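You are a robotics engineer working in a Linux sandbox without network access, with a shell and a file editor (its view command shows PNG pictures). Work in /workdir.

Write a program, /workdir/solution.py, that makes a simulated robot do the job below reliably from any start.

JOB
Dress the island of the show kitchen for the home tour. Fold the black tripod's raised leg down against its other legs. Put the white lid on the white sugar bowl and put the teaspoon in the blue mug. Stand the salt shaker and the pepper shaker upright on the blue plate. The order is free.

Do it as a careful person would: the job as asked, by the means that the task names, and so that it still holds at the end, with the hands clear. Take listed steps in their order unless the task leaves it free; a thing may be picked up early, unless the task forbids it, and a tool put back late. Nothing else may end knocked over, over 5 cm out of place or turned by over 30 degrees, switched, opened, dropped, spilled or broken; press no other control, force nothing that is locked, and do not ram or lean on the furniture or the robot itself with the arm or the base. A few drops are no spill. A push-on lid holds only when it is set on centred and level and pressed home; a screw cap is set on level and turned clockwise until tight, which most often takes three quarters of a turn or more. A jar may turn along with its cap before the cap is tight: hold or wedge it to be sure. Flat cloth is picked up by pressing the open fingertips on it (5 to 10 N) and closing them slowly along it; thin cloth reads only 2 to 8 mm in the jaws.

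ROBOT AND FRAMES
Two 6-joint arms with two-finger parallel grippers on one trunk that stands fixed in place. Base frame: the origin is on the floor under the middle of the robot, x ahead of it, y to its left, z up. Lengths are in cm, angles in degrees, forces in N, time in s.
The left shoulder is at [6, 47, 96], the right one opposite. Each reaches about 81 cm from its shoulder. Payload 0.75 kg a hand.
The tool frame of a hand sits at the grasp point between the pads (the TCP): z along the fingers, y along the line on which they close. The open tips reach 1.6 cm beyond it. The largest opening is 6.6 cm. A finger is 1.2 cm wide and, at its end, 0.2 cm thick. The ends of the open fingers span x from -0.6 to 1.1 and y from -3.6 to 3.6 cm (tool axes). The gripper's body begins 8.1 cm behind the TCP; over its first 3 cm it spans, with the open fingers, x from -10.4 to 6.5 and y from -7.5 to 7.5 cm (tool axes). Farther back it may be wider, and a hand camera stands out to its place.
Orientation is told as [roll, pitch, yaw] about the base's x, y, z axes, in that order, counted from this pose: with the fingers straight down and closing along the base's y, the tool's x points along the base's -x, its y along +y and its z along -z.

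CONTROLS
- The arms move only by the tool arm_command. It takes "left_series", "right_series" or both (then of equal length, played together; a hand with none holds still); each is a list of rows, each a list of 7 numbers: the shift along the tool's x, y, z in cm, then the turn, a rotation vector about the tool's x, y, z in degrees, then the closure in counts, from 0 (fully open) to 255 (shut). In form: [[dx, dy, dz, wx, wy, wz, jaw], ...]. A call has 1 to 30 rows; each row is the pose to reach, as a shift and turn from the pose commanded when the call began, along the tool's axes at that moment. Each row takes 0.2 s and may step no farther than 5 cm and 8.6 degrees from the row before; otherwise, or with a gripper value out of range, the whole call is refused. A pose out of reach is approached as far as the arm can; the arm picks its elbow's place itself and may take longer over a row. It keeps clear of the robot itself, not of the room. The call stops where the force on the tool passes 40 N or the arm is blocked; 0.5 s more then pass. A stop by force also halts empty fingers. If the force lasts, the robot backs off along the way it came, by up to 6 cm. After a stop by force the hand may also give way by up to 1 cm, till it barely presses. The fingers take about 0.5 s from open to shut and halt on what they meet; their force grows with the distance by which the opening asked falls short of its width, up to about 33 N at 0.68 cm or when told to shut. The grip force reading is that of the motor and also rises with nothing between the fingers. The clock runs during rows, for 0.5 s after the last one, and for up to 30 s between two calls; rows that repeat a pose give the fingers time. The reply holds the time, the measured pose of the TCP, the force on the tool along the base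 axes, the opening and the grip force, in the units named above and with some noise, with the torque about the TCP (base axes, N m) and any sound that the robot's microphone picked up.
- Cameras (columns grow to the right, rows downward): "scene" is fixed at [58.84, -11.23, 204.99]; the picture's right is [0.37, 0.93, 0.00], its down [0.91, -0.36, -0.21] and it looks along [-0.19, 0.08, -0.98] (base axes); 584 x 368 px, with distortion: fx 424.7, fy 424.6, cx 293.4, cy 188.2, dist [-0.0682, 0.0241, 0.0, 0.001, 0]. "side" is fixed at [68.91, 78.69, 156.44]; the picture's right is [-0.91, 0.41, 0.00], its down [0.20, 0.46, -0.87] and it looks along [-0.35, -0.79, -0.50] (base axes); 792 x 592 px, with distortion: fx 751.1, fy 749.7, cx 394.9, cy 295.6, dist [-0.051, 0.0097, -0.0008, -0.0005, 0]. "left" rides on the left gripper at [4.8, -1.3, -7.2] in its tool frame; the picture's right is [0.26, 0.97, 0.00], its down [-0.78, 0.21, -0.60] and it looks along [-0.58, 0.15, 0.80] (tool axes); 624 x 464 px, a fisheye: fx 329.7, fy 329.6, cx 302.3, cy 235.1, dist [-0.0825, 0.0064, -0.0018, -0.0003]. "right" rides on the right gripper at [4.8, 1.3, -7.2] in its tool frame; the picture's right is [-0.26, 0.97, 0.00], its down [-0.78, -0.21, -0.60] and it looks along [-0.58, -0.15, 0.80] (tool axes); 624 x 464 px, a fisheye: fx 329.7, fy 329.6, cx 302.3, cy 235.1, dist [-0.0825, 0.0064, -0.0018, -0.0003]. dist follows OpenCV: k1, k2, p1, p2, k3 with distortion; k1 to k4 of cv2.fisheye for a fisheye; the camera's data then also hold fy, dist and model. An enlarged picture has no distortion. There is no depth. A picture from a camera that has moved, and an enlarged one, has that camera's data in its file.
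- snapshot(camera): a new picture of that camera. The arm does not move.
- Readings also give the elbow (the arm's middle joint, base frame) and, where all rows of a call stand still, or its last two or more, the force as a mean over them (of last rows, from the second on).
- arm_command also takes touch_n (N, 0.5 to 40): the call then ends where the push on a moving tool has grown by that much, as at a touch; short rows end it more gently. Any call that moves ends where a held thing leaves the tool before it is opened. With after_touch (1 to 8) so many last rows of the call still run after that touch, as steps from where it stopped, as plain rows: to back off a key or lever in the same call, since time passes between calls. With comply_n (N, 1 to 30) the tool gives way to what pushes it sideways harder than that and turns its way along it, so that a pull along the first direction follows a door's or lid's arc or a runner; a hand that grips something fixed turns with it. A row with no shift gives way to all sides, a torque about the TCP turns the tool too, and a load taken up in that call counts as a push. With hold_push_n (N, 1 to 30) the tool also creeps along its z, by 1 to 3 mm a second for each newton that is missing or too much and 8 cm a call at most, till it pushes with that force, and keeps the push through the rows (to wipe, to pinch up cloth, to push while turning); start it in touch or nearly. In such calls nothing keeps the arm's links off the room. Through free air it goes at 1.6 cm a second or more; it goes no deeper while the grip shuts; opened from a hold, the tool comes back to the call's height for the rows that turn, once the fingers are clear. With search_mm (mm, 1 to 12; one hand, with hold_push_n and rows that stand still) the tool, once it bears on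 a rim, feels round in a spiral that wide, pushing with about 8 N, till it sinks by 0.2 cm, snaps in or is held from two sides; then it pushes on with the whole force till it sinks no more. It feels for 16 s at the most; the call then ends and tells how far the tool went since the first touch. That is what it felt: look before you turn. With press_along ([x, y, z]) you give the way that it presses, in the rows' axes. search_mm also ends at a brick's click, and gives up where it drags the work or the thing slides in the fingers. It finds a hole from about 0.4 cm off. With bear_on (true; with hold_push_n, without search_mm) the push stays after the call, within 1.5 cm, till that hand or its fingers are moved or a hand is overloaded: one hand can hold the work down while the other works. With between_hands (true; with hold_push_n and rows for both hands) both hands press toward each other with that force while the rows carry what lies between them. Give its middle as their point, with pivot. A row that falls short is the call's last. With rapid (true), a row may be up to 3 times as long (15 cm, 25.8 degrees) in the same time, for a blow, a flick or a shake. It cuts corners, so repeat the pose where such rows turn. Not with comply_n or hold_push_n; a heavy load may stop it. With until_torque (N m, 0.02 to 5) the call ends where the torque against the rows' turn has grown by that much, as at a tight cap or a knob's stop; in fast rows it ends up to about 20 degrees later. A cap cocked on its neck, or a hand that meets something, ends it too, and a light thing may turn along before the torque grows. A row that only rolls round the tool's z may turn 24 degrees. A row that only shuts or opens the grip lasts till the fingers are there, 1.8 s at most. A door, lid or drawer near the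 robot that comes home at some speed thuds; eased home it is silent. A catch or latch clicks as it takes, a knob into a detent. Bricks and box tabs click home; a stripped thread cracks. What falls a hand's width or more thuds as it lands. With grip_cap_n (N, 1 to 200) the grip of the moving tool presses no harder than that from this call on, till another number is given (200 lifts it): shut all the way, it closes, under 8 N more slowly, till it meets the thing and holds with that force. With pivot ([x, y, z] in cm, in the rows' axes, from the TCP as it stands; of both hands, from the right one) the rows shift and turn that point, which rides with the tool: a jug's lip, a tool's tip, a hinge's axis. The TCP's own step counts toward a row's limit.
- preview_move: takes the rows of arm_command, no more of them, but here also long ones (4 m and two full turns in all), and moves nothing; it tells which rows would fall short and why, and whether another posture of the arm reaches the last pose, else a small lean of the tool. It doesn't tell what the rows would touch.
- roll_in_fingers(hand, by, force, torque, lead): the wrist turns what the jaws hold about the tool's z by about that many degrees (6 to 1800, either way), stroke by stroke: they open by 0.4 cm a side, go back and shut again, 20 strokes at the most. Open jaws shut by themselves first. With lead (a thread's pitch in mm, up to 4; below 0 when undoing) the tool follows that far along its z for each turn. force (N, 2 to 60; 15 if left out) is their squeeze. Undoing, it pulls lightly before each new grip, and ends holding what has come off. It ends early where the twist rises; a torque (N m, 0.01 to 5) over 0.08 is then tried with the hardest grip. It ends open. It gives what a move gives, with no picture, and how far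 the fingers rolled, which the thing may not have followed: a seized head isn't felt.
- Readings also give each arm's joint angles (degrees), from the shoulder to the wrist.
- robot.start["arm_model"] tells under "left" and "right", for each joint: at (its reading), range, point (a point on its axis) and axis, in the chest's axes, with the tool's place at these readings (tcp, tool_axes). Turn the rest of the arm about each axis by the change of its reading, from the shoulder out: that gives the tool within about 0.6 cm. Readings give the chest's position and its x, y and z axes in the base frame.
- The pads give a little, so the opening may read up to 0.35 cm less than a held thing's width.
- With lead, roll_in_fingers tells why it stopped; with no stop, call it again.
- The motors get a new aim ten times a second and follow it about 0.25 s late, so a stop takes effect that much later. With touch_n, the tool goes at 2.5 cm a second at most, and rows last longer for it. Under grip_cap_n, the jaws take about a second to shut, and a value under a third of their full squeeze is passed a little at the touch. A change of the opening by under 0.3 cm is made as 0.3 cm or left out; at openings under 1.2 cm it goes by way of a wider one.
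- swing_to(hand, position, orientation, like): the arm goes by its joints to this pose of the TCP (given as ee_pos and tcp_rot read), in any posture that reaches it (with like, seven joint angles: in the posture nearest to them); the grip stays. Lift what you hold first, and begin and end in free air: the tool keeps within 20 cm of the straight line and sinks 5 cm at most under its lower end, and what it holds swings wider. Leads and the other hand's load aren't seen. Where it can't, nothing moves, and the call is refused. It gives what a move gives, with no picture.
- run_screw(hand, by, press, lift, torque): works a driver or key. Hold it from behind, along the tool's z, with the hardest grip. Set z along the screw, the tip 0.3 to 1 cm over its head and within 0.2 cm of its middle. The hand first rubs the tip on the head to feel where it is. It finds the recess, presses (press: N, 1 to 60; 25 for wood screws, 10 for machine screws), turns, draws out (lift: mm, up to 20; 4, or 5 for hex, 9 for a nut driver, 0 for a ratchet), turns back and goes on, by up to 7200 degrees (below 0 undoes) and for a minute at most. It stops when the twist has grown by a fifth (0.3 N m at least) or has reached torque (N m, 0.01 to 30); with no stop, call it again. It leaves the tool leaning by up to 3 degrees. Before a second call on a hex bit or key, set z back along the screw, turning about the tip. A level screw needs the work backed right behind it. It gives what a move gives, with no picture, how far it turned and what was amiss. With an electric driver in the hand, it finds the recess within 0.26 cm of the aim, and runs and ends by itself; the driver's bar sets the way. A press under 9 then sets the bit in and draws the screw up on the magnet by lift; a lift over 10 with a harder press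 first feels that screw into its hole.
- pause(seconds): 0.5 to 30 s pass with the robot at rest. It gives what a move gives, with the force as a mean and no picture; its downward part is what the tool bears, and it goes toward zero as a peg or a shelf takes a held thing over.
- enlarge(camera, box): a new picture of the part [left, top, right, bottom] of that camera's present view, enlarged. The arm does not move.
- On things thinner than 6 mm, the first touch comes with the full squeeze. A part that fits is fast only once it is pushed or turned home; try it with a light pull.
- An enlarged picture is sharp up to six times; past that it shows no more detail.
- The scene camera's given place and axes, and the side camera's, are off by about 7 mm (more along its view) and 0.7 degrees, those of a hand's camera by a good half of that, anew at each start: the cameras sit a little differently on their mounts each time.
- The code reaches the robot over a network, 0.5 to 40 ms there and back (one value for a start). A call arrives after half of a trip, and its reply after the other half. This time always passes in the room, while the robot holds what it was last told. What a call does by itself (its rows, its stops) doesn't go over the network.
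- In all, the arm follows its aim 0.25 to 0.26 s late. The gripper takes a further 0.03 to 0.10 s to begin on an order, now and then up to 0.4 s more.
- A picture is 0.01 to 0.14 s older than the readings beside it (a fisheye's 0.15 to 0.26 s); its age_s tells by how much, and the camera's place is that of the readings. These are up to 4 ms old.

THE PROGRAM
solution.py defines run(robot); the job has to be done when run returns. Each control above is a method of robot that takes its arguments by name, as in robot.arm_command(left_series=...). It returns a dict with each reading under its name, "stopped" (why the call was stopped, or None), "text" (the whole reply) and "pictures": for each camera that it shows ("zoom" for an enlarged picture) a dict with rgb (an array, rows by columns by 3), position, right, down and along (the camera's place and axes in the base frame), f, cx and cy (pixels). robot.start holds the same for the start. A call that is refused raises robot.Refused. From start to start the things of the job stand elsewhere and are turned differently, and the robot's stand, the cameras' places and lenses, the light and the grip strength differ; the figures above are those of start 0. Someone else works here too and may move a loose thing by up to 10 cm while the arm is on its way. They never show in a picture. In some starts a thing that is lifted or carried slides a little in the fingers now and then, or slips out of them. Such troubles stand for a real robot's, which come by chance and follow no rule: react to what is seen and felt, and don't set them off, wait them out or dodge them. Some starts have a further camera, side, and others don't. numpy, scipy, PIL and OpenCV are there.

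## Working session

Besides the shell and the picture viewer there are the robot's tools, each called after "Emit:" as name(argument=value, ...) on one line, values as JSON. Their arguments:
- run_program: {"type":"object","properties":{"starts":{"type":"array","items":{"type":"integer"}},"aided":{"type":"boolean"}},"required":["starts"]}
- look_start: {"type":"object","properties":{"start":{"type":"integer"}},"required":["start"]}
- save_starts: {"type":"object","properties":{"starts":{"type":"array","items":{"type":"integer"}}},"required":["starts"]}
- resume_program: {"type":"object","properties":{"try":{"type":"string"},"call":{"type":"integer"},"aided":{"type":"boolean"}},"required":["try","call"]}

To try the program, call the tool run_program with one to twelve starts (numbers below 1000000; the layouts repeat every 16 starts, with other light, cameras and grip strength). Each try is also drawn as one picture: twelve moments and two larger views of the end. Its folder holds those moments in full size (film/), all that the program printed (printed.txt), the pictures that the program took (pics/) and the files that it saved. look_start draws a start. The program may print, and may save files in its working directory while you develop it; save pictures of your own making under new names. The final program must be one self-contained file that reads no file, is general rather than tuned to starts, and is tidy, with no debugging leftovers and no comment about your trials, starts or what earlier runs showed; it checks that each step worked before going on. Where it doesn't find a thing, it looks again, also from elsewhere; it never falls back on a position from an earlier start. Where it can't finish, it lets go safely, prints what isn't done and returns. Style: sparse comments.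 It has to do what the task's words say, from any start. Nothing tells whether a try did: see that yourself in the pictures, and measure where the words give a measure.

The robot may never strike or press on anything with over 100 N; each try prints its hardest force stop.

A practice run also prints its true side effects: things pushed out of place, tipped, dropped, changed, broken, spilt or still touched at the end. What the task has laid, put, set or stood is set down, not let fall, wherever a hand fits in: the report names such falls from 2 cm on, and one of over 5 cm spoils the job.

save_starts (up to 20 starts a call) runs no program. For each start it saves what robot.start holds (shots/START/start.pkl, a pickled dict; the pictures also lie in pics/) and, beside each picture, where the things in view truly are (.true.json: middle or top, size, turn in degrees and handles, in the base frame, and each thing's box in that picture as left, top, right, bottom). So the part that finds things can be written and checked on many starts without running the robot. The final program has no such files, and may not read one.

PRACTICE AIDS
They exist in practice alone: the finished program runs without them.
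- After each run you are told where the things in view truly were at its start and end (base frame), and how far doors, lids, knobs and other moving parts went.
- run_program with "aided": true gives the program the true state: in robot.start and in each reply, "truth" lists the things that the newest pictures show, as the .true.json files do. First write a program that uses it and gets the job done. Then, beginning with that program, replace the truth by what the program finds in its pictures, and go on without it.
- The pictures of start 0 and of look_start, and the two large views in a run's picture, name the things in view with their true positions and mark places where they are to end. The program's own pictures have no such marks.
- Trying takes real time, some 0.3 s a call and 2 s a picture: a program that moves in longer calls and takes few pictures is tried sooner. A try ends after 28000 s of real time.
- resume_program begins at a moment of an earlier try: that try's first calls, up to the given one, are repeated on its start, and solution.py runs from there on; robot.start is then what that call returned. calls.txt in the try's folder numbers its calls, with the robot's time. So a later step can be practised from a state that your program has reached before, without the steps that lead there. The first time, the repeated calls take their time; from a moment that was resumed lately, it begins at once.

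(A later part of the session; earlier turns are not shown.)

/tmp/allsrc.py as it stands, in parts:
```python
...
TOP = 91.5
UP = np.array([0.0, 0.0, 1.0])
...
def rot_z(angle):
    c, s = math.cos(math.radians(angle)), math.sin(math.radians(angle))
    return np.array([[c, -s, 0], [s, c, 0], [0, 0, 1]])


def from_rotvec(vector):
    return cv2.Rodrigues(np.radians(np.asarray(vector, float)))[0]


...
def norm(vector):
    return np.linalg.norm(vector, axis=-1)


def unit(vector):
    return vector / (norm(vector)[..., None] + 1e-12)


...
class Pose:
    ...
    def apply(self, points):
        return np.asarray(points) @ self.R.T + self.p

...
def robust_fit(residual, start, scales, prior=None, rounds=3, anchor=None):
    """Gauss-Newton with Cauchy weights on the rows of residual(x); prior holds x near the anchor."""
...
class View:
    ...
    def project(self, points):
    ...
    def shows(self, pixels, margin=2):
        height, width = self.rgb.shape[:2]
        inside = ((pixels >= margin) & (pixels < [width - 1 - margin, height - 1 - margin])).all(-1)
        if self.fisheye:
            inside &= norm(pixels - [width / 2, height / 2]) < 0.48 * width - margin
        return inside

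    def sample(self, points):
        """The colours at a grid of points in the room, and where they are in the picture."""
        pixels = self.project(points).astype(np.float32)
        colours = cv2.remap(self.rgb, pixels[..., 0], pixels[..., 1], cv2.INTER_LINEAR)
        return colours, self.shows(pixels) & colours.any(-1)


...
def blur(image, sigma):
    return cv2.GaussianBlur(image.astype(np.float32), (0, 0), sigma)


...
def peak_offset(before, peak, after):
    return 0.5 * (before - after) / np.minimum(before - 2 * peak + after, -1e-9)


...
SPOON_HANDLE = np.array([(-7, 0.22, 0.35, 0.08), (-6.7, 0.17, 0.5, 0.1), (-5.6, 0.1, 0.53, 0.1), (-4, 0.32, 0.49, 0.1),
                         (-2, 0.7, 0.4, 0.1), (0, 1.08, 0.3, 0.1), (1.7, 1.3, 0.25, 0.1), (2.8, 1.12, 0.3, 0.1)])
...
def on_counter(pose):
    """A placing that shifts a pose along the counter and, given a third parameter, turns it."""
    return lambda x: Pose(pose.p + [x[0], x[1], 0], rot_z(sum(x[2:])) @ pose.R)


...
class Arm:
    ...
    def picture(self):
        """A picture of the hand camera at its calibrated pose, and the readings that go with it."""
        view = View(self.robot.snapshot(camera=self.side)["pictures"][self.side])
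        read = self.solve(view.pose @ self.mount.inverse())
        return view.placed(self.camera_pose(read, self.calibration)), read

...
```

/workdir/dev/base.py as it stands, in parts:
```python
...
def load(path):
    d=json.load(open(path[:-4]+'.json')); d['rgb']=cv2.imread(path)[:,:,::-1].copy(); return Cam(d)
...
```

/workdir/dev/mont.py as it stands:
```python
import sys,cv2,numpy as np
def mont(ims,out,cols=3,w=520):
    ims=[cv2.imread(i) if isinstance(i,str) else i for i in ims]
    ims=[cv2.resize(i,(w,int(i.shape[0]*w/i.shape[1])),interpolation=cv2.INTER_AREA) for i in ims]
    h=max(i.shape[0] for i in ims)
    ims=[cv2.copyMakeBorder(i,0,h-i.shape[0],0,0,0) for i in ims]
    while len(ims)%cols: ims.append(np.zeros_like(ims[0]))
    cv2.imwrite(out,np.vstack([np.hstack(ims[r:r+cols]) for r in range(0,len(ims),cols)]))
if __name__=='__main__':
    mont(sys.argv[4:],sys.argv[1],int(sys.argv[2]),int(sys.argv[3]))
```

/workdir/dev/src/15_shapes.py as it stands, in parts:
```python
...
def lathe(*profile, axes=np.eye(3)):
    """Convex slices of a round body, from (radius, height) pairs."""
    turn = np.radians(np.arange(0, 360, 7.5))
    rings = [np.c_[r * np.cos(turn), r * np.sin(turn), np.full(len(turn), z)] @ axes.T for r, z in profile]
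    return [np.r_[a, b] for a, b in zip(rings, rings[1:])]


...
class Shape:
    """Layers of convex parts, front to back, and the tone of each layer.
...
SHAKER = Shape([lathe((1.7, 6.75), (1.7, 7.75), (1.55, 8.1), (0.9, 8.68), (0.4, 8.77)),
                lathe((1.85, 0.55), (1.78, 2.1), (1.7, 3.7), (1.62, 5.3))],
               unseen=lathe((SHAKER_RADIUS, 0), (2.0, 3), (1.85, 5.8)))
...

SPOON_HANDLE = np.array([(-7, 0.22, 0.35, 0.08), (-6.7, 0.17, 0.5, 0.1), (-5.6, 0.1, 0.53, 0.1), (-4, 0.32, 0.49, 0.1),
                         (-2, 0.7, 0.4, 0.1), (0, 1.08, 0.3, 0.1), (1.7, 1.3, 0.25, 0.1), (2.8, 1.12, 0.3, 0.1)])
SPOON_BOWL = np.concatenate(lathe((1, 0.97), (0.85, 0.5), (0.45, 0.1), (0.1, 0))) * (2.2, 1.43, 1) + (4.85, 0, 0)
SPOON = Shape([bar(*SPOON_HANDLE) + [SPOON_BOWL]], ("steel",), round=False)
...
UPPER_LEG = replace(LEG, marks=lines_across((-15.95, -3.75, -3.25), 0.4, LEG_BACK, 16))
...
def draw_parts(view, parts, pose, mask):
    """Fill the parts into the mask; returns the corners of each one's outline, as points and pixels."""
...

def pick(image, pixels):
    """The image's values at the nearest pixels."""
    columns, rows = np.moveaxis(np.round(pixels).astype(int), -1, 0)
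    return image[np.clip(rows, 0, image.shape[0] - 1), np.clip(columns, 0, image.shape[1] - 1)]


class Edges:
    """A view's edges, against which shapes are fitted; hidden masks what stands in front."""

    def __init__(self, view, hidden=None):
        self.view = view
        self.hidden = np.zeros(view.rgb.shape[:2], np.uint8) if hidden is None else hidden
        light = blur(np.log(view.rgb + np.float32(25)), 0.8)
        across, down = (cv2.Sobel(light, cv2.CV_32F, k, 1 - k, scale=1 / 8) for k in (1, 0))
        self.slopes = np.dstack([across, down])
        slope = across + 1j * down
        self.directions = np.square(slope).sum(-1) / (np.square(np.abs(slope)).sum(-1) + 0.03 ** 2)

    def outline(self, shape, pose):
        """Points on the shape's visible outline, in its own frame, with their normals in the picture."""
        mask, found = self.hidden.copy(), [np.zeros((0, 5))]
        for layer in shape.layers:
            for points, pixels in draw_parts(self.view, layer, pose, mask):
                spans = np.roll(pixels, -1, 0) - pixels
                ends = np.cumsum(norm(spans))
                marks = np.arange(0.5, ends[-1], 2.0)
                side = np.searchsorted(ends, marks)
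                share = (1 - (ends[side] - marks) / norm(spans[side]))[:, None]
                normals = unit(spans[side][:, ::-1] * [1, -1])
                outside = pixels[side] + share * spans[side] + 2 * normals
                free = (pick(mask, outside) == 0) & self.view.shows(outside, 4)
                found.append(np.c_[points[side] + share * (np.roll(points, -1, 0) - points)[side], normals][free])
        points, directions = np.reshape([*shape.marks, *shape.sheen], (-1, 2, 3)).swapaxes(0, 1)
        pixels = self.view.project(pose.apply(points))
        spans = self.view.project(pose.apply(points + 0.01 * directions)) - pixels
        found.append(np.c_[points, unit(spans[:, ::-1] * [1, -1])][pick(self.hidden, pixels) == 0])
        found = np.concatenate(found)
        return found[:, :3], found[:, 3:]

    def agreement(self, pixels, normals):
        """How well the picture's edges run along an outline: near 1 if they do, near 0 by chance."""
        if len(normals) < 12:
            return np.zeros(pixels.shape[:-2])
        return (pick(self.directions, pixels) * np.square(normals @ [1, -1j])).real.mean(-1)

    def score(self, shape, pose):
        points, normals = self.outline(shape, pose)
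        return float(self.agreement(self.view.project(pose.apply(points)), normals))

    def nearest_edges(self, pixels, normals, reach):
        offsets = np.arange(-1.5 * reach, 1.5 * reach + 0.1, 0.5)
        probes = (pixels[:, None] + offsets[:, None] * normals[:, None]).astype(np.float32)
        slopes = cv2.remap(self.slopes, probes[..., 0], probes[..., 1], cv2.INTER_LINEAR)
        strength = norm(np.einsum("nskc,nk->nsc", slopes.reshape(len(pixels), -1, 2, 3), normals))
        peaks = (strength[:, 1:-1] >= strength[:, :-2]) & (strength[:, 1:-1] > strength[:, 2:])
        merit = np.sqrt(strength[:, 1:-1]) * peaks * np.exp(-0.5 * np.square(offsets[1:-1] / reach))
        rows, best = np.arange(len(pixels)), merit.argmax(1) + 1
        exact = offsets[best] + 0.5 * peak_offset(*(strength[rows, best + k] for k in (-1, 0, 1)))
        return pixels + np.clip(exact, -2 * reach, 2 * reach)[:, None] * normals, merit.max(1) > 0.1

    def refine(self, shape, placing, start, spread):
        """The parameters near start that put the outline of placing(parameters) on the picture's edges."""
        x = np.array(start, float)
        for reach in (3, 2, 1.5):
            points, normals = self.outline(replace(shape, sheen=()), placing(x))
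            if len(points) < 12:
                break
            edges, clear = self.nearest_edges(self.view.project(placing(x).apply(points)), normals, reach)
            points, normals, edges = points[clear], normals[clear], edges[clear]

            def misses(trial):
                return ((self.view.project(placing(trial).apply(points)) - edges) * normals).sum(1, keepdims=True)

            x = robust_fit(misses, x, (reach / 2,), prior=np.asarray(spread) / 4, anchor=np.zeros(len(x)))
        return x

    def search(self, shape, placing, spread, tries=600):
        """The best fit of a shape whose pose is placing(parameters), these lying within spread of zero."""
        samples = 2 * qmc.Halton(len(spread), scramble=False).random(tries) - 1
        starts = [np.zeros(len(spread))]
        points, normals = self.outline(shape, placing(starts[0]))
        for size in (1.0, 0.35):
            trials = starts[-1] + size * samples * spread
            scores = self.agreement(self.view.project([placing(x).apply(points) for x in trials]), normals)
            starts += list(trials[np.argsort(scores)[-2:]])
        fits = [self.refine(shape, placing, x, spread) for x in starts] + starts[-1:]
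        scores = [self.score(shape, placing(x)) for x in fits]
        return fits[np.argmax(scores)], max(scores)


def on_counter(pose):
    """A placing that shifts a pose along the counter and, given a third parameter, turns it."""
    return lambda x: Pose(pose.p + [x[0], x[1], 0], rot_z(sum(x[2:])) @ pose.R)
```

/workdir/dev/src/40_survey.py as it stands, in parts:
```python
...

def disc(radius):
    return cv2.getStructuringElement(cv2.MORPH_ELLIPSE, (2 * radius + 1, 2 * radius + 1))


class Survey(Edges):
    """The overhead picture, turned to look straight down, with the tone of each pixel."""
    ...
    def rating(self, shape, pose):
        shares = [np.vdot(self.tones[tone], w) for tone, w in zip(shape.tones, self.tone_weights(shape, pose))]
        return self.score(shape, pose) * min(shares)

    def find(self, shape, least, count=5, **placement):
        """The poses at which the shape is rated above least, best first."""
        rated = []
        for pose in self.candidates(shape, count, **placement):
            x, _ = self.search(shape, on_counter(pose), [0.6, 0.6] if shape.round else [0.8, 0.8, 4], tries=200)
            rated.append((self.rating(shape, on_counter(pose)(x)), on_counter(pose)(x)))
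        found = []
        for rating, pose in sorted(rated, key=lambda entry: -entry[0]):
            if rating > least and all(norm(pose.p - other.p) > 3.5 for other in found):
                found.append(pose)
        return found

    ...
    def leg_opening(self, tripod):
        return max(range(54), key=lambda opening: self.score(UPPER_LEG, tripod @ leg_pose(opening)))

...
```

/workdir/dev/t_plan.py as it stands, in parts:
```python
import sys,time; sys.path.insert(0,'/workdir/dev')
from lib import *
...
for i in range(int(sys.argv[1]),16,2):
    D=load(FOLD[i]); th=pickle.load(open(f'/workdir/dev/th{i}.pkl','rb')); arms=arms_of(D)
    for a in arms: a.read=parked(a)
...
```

View /tmp/m.png

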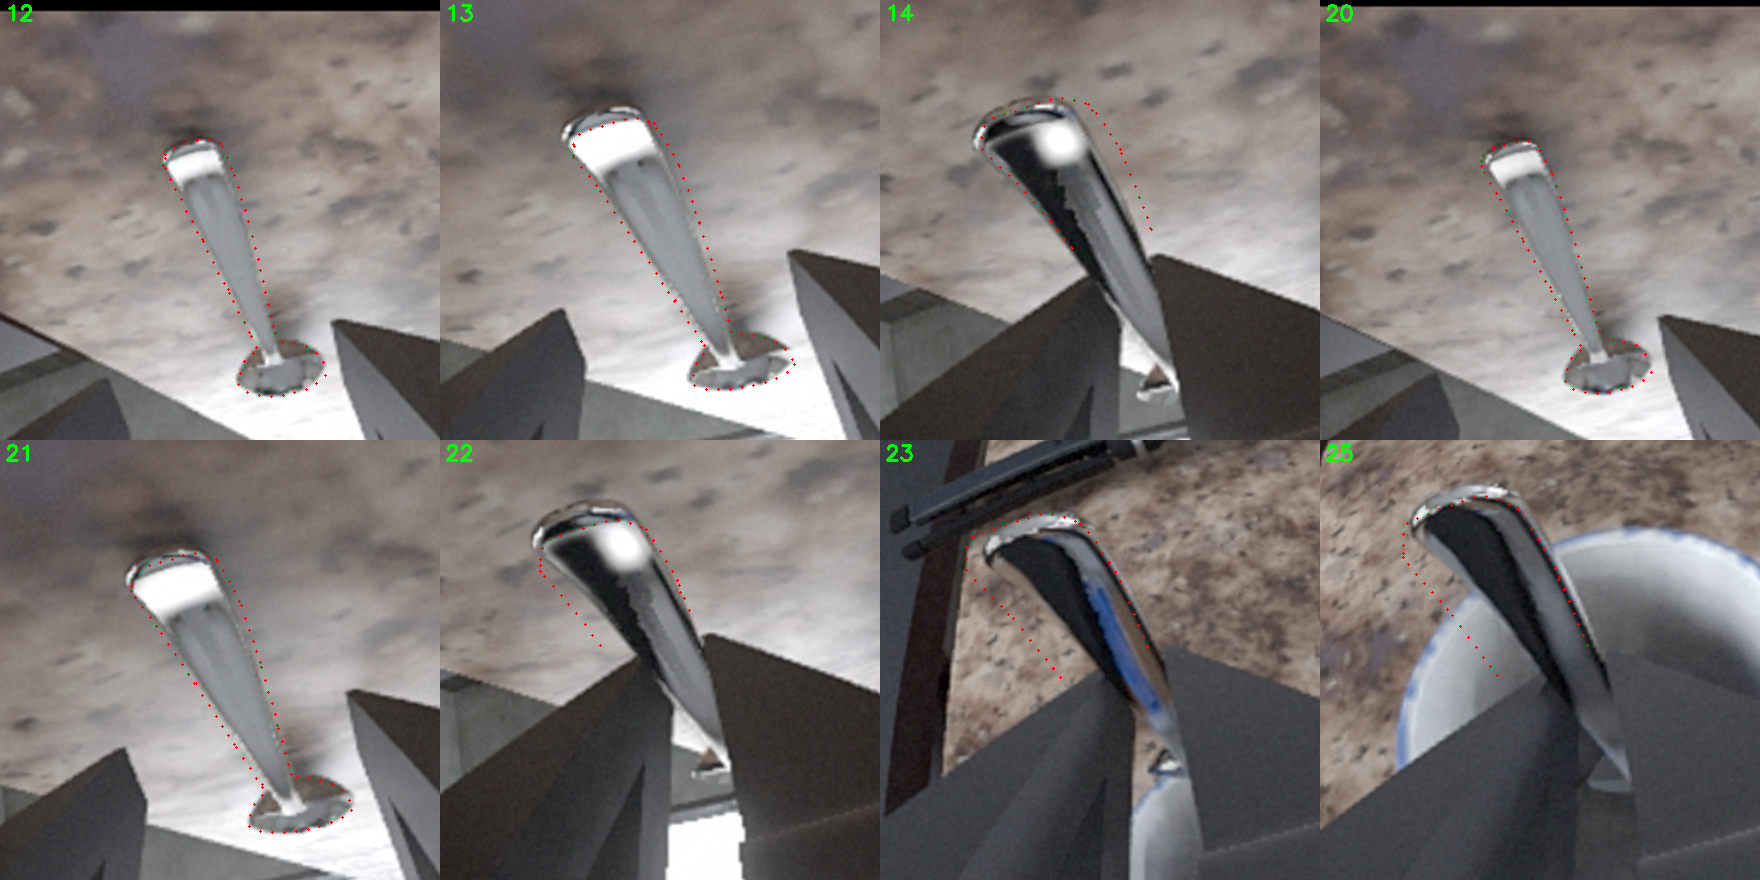

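```bash
cd /workdir; ls runs/011_start4 | head -30 | tr '\n' ' '; cat > /tmp/a.py <<'E'
import sys; sys.path.insert(0,'/workdir/dev')
from lib import *
fs=[]
# top-down rectified views of the spoon on the counter: overhead + hand views, on the handle's surface
H=SPOON_HANDLE
def strip(v,pose,s=0.012):
    x=np.arange(-7.8,7.6,s); y=np.arange(1.8,-1.8,-s)
    z=np.interp(x,H[:,0],H[:,1]); z=np.where(x>2.8,0.97,z)
    G=pose.apply(np.stack(np.broadcast_arrays(x[None],y[:,None],z[None]),-1))
    im=bgr(v.sample(G)[0]); im=(255*(im/255.)**.8).astype(np.uint8)
    for xx in np.arange(-7,7.1,1):
        for yy in (-1,-.5,0,.5,1): dots(im,[(xx+7.8)/s,(1.8-yy)/s],(0,255,0) if yy==0 else (0,0,255),2)
    return im
ims=[]
for n in (12,13,21):
    e,pose,d=edges_of('012_start5',n); ims.append(strip(e.view,pose))
for i in (0,3):
    D=load(FOLD[i]); th=pickle.load(open(f'dev/th{i}.pkl','rb')); ims.append(strip(D['m'],th.spoon))
cv2.imwrite('/tmp/m.png',np.vstack(ims))
E
python /tmp/a.py; python - <<'E'
import json
for t in json.load(open('/workdir/shots/5/pics/000_scene.true.json'))['things']:
    if 'spoon' in t['name']: print(t)
E
```

```text
calls.txt data.pkl film film.png log.txt pics printed.txt solution.py {'name': 'teaspoon', 'centre': [33.2, -43.2, 92.2], 'size': [14.0, 2.9, 1.4], 'yaw': -97.0, 'tilt': 0, 'foot_top_z': [91.5, 92.9], 'handles': [[33.4, -41.3, 92.2]], 'box': [134, 194, 179, 203]}
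```

View /tmp/m.png

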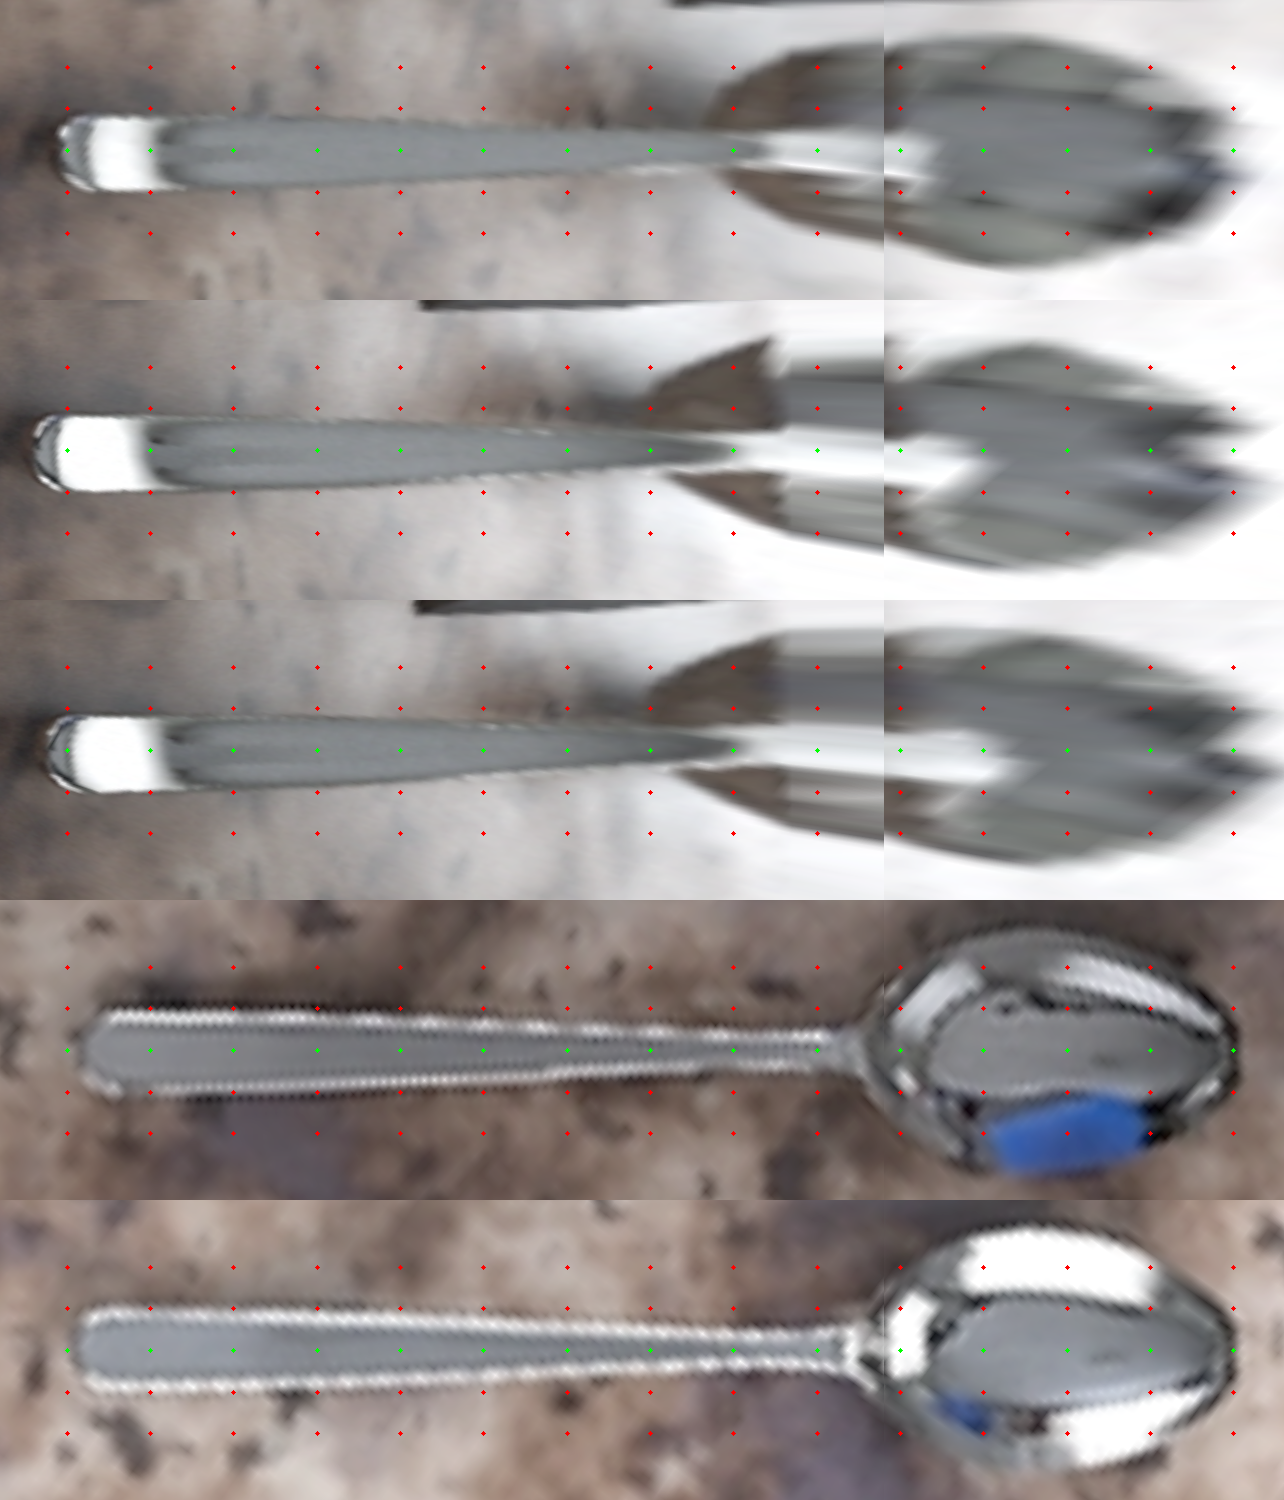

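```bash
cd /workdir; cp -r dev/src /tmp/src_old; python - <<'E'
import re
p='dev/src/15_shapes.py'; s=open(p).read()
a=s.index('SPOON_HANDLE = '); b=s.index('SPOON_BOWL = ')
s=s[:a]+'''SPOON_HANDLE = [(x, z, width, 0.08) for x, z, width in (
    (-6.9, 0.22, 0.27), (-6.6, 0.17, 0.44), (-5.6, 0.1, 0.45), (-4, 0.32, 0.41), (-2, 0.7, 0.32), (0, 1.08, 0.24),
    (1.7, 1.3, 0.2), (2.8, 1.12, 0.26))]
'''+s[b:]
a=s.index('class Edges:'); b=s.index('def on_counter')
s=s[:a]+'''class Edges:
    """A view's edges, against which shapes are fitted; hidden masks what stands in front."""

    def __init__(self, view, hidden=None):
        self.view = view
        self.hidden = np.zeros(view.rgb.shape[:2], np.uint8) if hidden is None else hidden
        light = blur(np.log(view.rgb + np.float32(25)), 0.8)
        across, down = (cv2.Sobel(light, cv2.CV_32F, k, 1 - k, scale=1 / 8) for k in (1, 0))
        self.slopes = np.dstack([across, down])
        slope = across + 1j * down
        self.directions = np.square(slope).sum(-1) / (np.square(np.abs(slope)).sum(-1) + 0.03 ** 2)

    def without(self, parts, pose, margin=5):
        """The same edges with these parts in front of them."""
        other, mask = copy.copy(self), np.zeros_like(self.hidden)
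        draw_parts(self.view, parts, pose, mask)
        other.hidden = self.hidden | cv2.dilate(mask, disc(margin))
        return other

    def outline(self, shape, pose):
        """Points on the shape's outline, in its own frame, with their normals in the picture."""
        mask, found = np.zeros_like(self.hidden), [np.zeros((0, 5))]
        for layer in shape.layers:
            for points, pixels in draw_parts(self.view, layer, pose, mask):
                spans = np.roll(pixels, -1, 0) - pixels
                ends = np.cumsum(norm(spans))
                marks = np.arange(0.5, ends[-1], 2.0)
                side = np.searchsorted(ends, marks)
                share = (1 - (ends[side] - marks) / norm(spans[side]))[:, None]
                normals = unit(spans[side][:, ::-1] * [1, -1])
                free = pick(mask, pixels[side] + share * spans[side] + 2 * normals) == 0
                found.append(np.c_[points[side] + share * (np.roll(points, -1, 0) - points)[side], normals][free])
        points, directions = np.reshape([*shape.marks, *shape.sheen], (-1, 2, 3)).swapaxes(0, 1)
        spans = self.view.project(pose.apply(points + 0.01 * directions)) - self.view.project(pose.apply(points))
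        found = np.concatenate(found + [np.c_[points, unit(spans[:, ::-1] * [1, -1])]])
        return found[:, :3], found[:, 3:]

    def visible(self, pixels):
        return self.view.shows(pixels, 4) & (pick(self.hidden, pixels) == 0)

    def agreement(self, shape, poses, smear=0):
        """How well the edges run along the shape at each of some nearby poses: near 1 if they do, near 0 by chance."""
        points, normals = (part[::1 + smear] for part in self.outline(shape, poses[0]))
        directions = ndimage.gaussian_filter(self.directions, smear) if smear else self.directions
        pixels = self.view.project([pose.apply(points) for pose in poses])
        along, seen = (pick(directions, pixels) * np.square(normals @ [1, -1j])).real, self.visible(pixels)
        return (along * seen).sum(-1) / np.maximum(seen.sum(-1), 80 / (1 + smear))

    def nearest_edges(self, shape, pose, reach):
        """Points of the outline, their normals, and the edges found within reach of them."""
        points, normals = self.outline(replace(shape, sheen=()), pose)
        pixels = self.view.project(pose.apply(points))
        offsets = np.arange(-1.5 * reach, 1.5 * reach + 0.1, 0.5)
        probes = (pixels[:, None] + offsets[:, None] * normals[:, None]).astype(np.float32)
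        slopes = cv2.remap(self.slopes, probes[..., 0], probes[..., 1], cv2.INTER_LINEAR)
        strength = norm(np.einsum("nskc,nk->nsc", slopes.reshape(len(pixels), -1, 2, 3), normals))
        peaks = (strength[:, 1:-1] >= strength[:, :-2]) & (strength[:, 1:-1] > strength[:, 2:])
        merit = np.sqrt(strength[:, 1:-1]) * peaks * np.exp(-0.5 * np.square(offsets[1:-1] / reach))
        rows, best = np.arange(len(pixels)), merit.argmax(1) + 1
        exact = offsets[best] + 0.5 * peak_offset(*(strength[rows, best + k] for k in (-1, 0, 1)))
        edges = pixels + np.clip(exact, -2 * reach, 2 * reach)[:, None] * normals
        clear = (merit.max(1) > 0.1) & self.visible(pixels)
        return points[clear], normals[clear], edges[clear]


def fit_score(sights, shape, pose):
    return float(np.mean([edges.agreement(shape, [pose])[0] for edges in sights]))


def refine(sights, shape, placing, start, spread):
    """The parameters near start that put the outline of placing(parameters) on the pictures' edges."""
    x = np.array(start, float)
    for reach in (3, 2, 1.5):
        found = [(edges.view, *edges.nearest_edges(shape, placing(x), reach)) for edges in sights]

        def misses(trial):
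            pose = placing(trial)
            return np.concatenate([((view.project(pose.apply(points)) - edges) * normals).sum(1, keepdims=True)
                                   for view, points, normals, edges in found])

        x = robust_fit(misses, x, (reach / 2,), prior=np.asarray(spread) / 4, anchor=np.zeros(len(x)))
    return x


def ranked_trials(sights, shape, placing, centre, spread, tries, smear=0):
    samples = 2 * qmc.Halton(len(spread), scramble=False).random(tries) - 1
    trials = np.r_[[centre], centre + samples * spread]
    poses = [placing(x) for x in trials]
    return trials[np.argsort(-sum(edges.agreement(shape, poses, smear) for edges in sights))]


def search(sights, shape, placing, spread, tries=400):
    """The best fit, and its score, of a shape whose pose is placing(parameters), these within spread of zero."""
    starts = [np.zeros(len(spread))]
    for size in (1.0, 0.35):
        starts += list(ranked_trials(sights, shape, placing, starts[-1], size * np.array(spread), tries)[1::-1])
    fits = [refine(sights, shape, placing, x, spread) for x in starts] + starts[-1:]
    return max(((x, fit_score(sights, shape, placing(x))) for x in fits), key=lambda fit: fit[1])


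def wide_search(sights, shape, placing, spread, peaks=4):
    """Like search, for a spread of many pixels: the best peaks in smeared edges are searched closely."""
    spread, fits = np.array(spread, float), []
    trials = ranked_trials(sights, shape, placing, np.zeros(len(spread)), spread, 2500, smear=4)
    for _ in range(peaks):
        centre = trials[0]
        x, score = search(sights, shape, lambda x: placing(centre + x), 0.2 * spread, tries=200)
        fits.append((centre + x, score))
        trials = trials[np.abs((trials - centre) / spread).max(1) > 0.25]
    return max(fits, key=lambda fit: fit[1])


'''+s[b:]
s=s.replace('''def pick(image, pixels):''','''def disc(radius):
    return cv2.getStructuringElement(cv2.MORPH_ELLIPSE, (2 * radius + 1, 2 * radius + 1))


def pick(image, pixels):''')
open(p,'w').write(s)
p='dev/src/40_survey.py'; s=open(p).read()
s=s.replace('''def disc(radius):
    return cv2.getStructuringElement(cv2.MORPH_ELLIPSE, (2 * radius + 1, 2 * radius + 1))


''','')
s=s.replace("return self.score(shape, pose) * min(shares)","return fit_score([self], shape, pose) * min(shares)")
s=s.replace("x, _ = self.search(shape,","x, _ = search([self], shape,")
s=s.replace("self.score(UPPER_LEG,","fit_score([self], UPPER_LEG,")
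open(p,'w').write(s)
E
cat > /tmp/a.py <<'E'
import sys,time; sys.path.insert(0,'/workdir/dev')
from lib import *
glass=lathe((2.1,0.1),(2.0,3),(1.85,5.5),(1.5,6.5))
def ring(r,z): return np.array([[rot_z(a)@[r,0,z],rot_z(a+90)[:,0]] for a in range(0,360,4)])
cap=SHAKER.layers[0]
con=lathe((1.85, 0.55), (1.78, 2.1), (1.7, 3.7), (1.62, 5.1))
V={'old':SHAKER,'5.1':Shape([cap,con]),'glass':Shape([cap,con,glass]),'split':Shape([cap,lathe((1.74,3.0),(1.62,5.1)),lathe((1.85,.55),(1.74,3.0))]),'splitg':Shape([cap,lathe((1.74,3.0),(1.62,5.1)),lathe((1.85,.55),(1.74,3.0)),glass])}
fs=[]
for n in (33,34,39,45,46,48):
    e,pose,d=edges_of('012_start5',n)
    to=unit((pose.p-e.view.pose.p)*[1,1,0]); ax=np.cross(UP,to)
    up=Pose(pose.apply([0,0,4.8])-4.8*UP)
    def placing(x): return Pose(up.p+4.8*UP+x[0]*UP+x[1]*to,from_rotvec(ax*x[2]))@Pose(-4.8*UP)
    for k,sh in V.items():
        t=time.time(); x,s=wide_search([e],sh,placing,[2.5,.9,20])
        print(n,k,x,round(s,2),round(time.time()-t,1))
        if k=='splitg':
            im=bgr(e.view.rgb).copy(); dots(im,e.view.project(placing(x).apply(e.outline(sh,placing(x))[0][::3]))); cv2.imwrite(f'/tmp/z{n}.png',cv2.resize(im[:400,150:450],None,fx=1.6,fy=1.6)); fs.append(f'/tmp/z{n}.png')
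import os; os.system('python dev/mont.py /tmp/m.png 3 480 '+' '.join(fs))
E
python /tmp/a.py
```

```text
33 old [-0.06 -0.02 -0.86] 0.5 1.0
33 5.1 [ 0.01 -0.03  2.6 ] 0.59 1.0
33 glass [ 0.04  0.18 -1.58] 0.54 1.3
33 split [ 0.01 -0.05  2.8 ] 0.6 1.0
33 splitg [ 0.05  0.2  -1.08] 0.55 1.5
34 old [-2.47 -0.34  2.95] 0.68 1.2
34 5.1 [-2.41 -0.12  0.26] 0.66 1.2
34 glass [-2.39 -0.18 -0.05] 0.68 1.5
34 split [-2.42 -0.01  0.32] 0.69 1.0
34 splitg [-2.41 -0.03  0.49] 0.68 1.3
39 old [-0.16  0.03 -1.78] 0.54 1.0
39 5.1 [ 0.04  0.49 -0.74] 0.57 1.0
39 glass [ 0.06  0.59 -1.32] 0.53 1.3
39 split [ 0.09  0.64 -3.04] 0.58 1.0
39 splitg [ 0.07  0.64 -1.18] 0.56 1.4
45 old [ -0.62  -0.38 -19.91] 0.47 1.0
45 5.1 [ 0.05  0.01 -3.07] 0.51 1.0
45 glass [ 0.26  0.67 -1.08] 0.48 1.5
45 split [0.24 0.6  0.36] 0.49 1.2
45 splitg [ 0.23  0.69 -1.01] 0.51 1.6
46 old [0.   0.01 1.93] 0.67 0.9
46 5.1 [ 0.32 -0.13  4.37] 0.63 0.9
46 glass [0.12 0.49 3.67] 0.59 1.3
46 split [0.42 0.06 9.74] 0.62 0.9
46 splitg [0.2  0.66 8.04] 0.6 1.2
48 old [ -0.42  -0.73 -15.05] 0.67 0.9
48 5.1 [ -0.43  -0.69 -14.66] 0.65 0.9
48 glass [ -0.41  -0.56 -16.22] 0.57 1.1
48 split [0.37 0.18 2.76] 0.62 0.9
48 splitg [0.43 0.29 5.09] 0.55 1.2
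```

View /tmp/m.png

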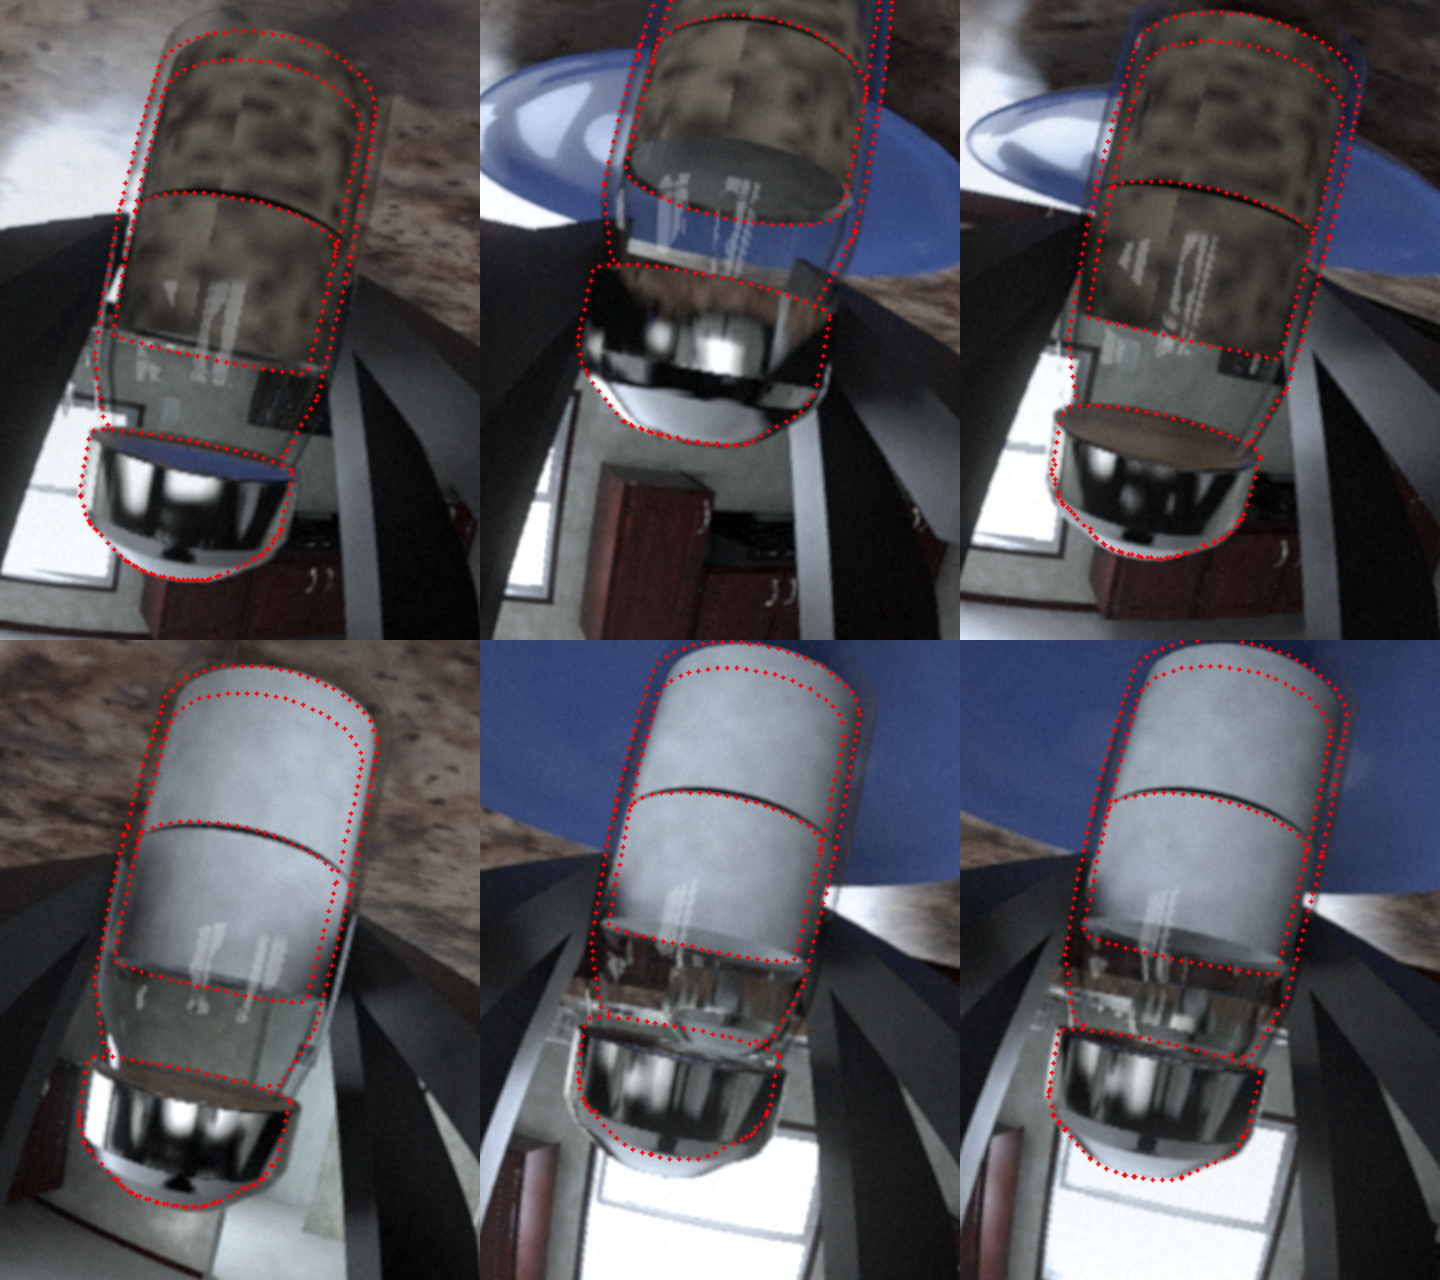

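```bash
cd /workdir; grep "SURVEY" runs/012_start5/log.txt | sed 's/.*shakers//' | sed -n '6,8p'; cat > /tmp/a.py <<'E'
import sys,time; sys.path.insert(0,'/workdir/dev')
from lib import *
def mk(p):
    rb,zb,rr,zr,rt,zt,rc,zc,z1,r2,z2,r3,z3,z4=p
    return Shape([lathe((rc,zc),(rc,z1),(r2,z2),(r3,z3),(0.3,z4)),lathe((rr,zr),(rt,zt)),lathe((rb,zb),(rr,zr))])
p=np.array([1.85,.3,1.74,3.0,1.62,5.1,1.7,6.75,7.75,1.55,8.1,.9,8.68,8.77])
G=[[31,32],[43,44],[37,38]]
E=[[edges_of('012_start5',n) for n in g] for g in G]
base=[Pose(g[0][1].p.copy()) for g in E]
print([b.p for b in base])
def total(p,bs): sh=mk(p); return np.mean([fit_score([e[0] for e in g],sh,b) for g,b in zip(E[:2],bs)])
for it in range(4):
    bs=[on_counter(b)(search([e[0] for e in g],mk(p),on_counter(b),[.3,.3])[0]) for g,b in zip(E[:2],base)]
    for k in range(len(p)):
        c=[(total(p+d*np.eye(len(p))[k],bs),d) for d in (np.arange(-.3,.31,.05) if k==1 else np.arange(-.12,.121,.03))]
        p[k]+=max(c)[1]
    print(p,total(p,bs),[b.p-a.p for a,b in zip(base,bs)],flush=True)
fs=[]
for g,b in zip(E[:2],bs):
    for e,_,_ in g:
        im,P=crop(e.view,b.apply([0,0,4.5]),170,1.4); dots(im,P(b.apply(e.outline(mk(p),b)[0][::3]))); fs.append(im)
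cv2.imwrite('/tmp/m.png',np.hstack(fs))
E
python /tmp/a.py
```

```text
': [[36.01, 4.49, 91.5], [42.17, 33.31, 91.5]]}
': [[63.36, 19.0, 91.5], [42.17, 33.31, 91.5]]}
': [[77.44, 24.98, 92.1], [42.17, 33.31, 91.5]]}
[array([36.02,  4.56, 91.5 ]), array([42.15, 33.26, 91.5 ]), array([63.33, 19.09, 91.5 ])]
[1.88 0.3  1.74 3.12 1.68 5.01 1.7  6.81 7.81 1.55 8.16 0.93 8.68 8.83] 0.7176439983055556 [array([0.18, 0.06, 0.  ]), array([0.25, 0.35, 0.  ])]
[1.88 0.3  1.74 3.24 1.68 5.13 1.67 6.81 7.9  1.55 8.16 0.96 8.68 8.89] 0.7360659931985323 [array([0.25, 0.09, 0.  ]), array([0.23, 0.33, 0.  ])]
[1.88 0.3  1.74 3.27 1.71 5.13 1.7  6.81 7.84 1.55 8.16 0.9  8.71 8.83] 0.7470938603300143 [array([0.25, 0.09, 0.  ]), array([0.22, 0.31, 0.  ])]
[1.88 0.3  1.74 3.27 1.71 5.13 1.7  6.81 7.84 1.55 8.16 0.9  8.71 8.83] 0.7514255992348662 [array([0.23, 0.08, 0.  ]), array([0.21, 0.32, 0.  ])]
```

View /tmp/m.png

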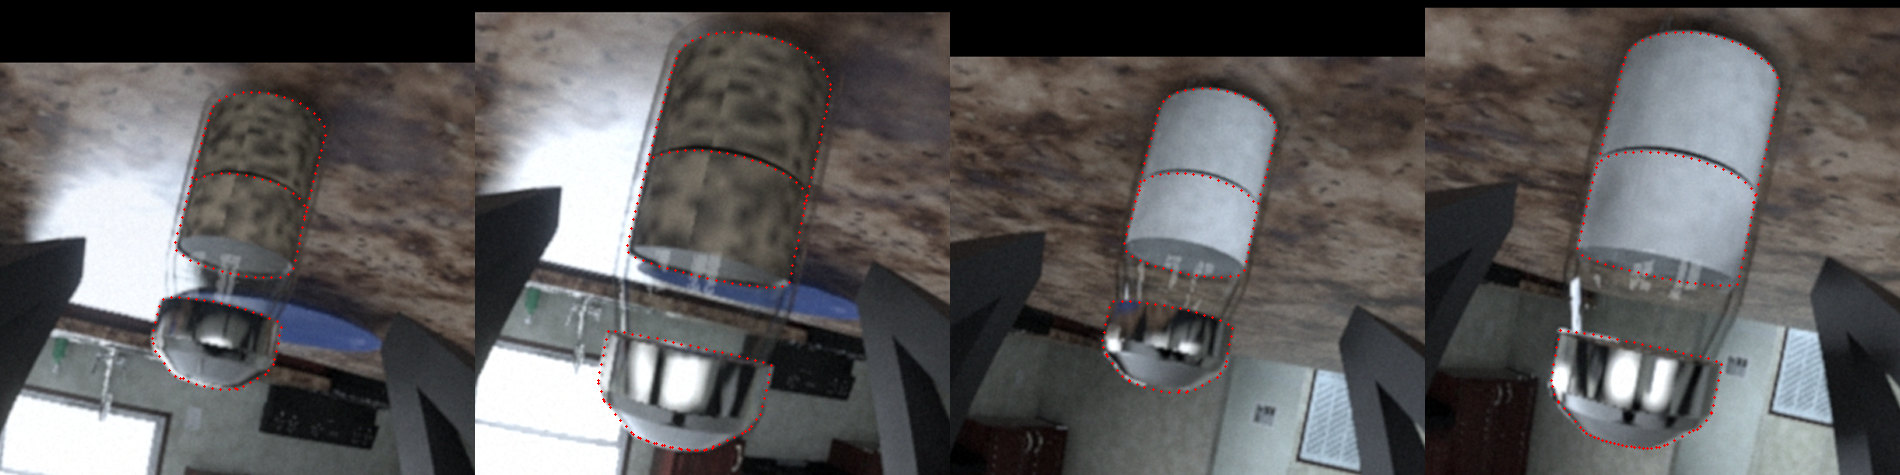

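```bash
cd /workdir; cat > /tmp/a.py <<'E'
import sys,time; sys.path.insert(0,'/workdir/dev')
from lib import *
def mk(p):
    rb,zb,rr,zr,rt,zt,rc,zc,z1,r2,z2,r3,z3,z4=p
    return Shape([lathe((rc,zc),(rc,z1),(r2,z2),(r3,z3),(0.3,z4)),lathe((rr,zr),(rt,zt)),lathe((rb,zb),(rr,zr))])
p=np.array([1.85,.4,1.74,3.2,1.65,5.1,1.67,6.8,7.8,1.5,8.1,.9,8.66,8.8])
B={31:(36.01,4.49),32:(36.01,4.49),37:(63.36,19.0),38:(63.36,19.0),43:(42.17,33.31),44:(42.17,33.31)}
E={n:edges_of('012_start5',n)[0] for n in B}
def side(n):
    b=np.r_[B[n],TOP]; t=np.cross(UP,unit((b-E[n].view.pose.p)*[1,1,0])); return lambda x:Pose(b+t*x[0])
def total(p,bs): sh=mk(p); return np.mean([fit_score([E[n]],sh,bs[n]) for n in B])
for it in range(4):
    xs={n:search([E[n]],mk(p),side(n),[.25],60) for n in B}; bs={n:side(n)(xs[n][0]) for n in B}
    for k in range(len(p)):
        c=[(total(p+d*np.eye(len(p))[k],bs),d) for d in (np.arange(-.3,.31,.05) if k==1 else np.arange(-.12,.121,.02))]
        p[k]+=max(c)[1]
    print(p,total(p,bs),np.array([[xs[n][0][0],xs[n][1]] for n in B]).T,flush=True)
fs=[]
for n in (32,38,43,44):
        e,b=E[n],bs[n]; im,P=crop(e.view,b.apply([0,0,4.5]),170,1.4); dots(im,P(b.apply(e.outline(mk(p),b)[0][::3]))); fs.append(im)
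cv2.imwrite('/tmp/m.png',np.hstack(fs))
E
python /tmp/a.py
```

```text
[1.75 0.4  1.66 3.24 1.65 5.2  1.67 6.84 7.84 1.5  8.1  0.9  8.66 8.82] 0.7111851011584768 [[ 0.03  0.05  0.09  0.11 -0.01 -0.05]
 [ 0.59  0.59  0.64  0.5   0.68  0.6 ]]
[1.79 0.45 1.68 3.36 1.63 5.2  1.67 6.84 7.84 1.5  8.1  0.9  8.66 8.82] 0.7329497996150894 [[ 0.07  0.05  0.09  0.11 -0.01 -0.06]
 [ 0.68  0.7   0.64  0.78  0.79  0.72]]
[1.79 0.45 1.68 3.36 1.63 5.2  1.67 6.84 7.84 1.5  8.1  0.9  8.66 8.82] 0.7348842368455238 [[ 0.07  0.08  0.09  0.11 -0.01 -0.05]
 [ 0.71  0.72  0.65  0.79  0.8   0.73]]
[1.79 0.45 1.68 3.36 1.63 5.2  1.67 6.84 7.84 1.5  8.1  0.9  8.66 8.82] 0.7348842368455238 [[ 0.07  0.08  0.09  0.11 -0.01 -0.05]
 [ 0.71  0.72  0.65  0.79  0.8   0.73]]
```

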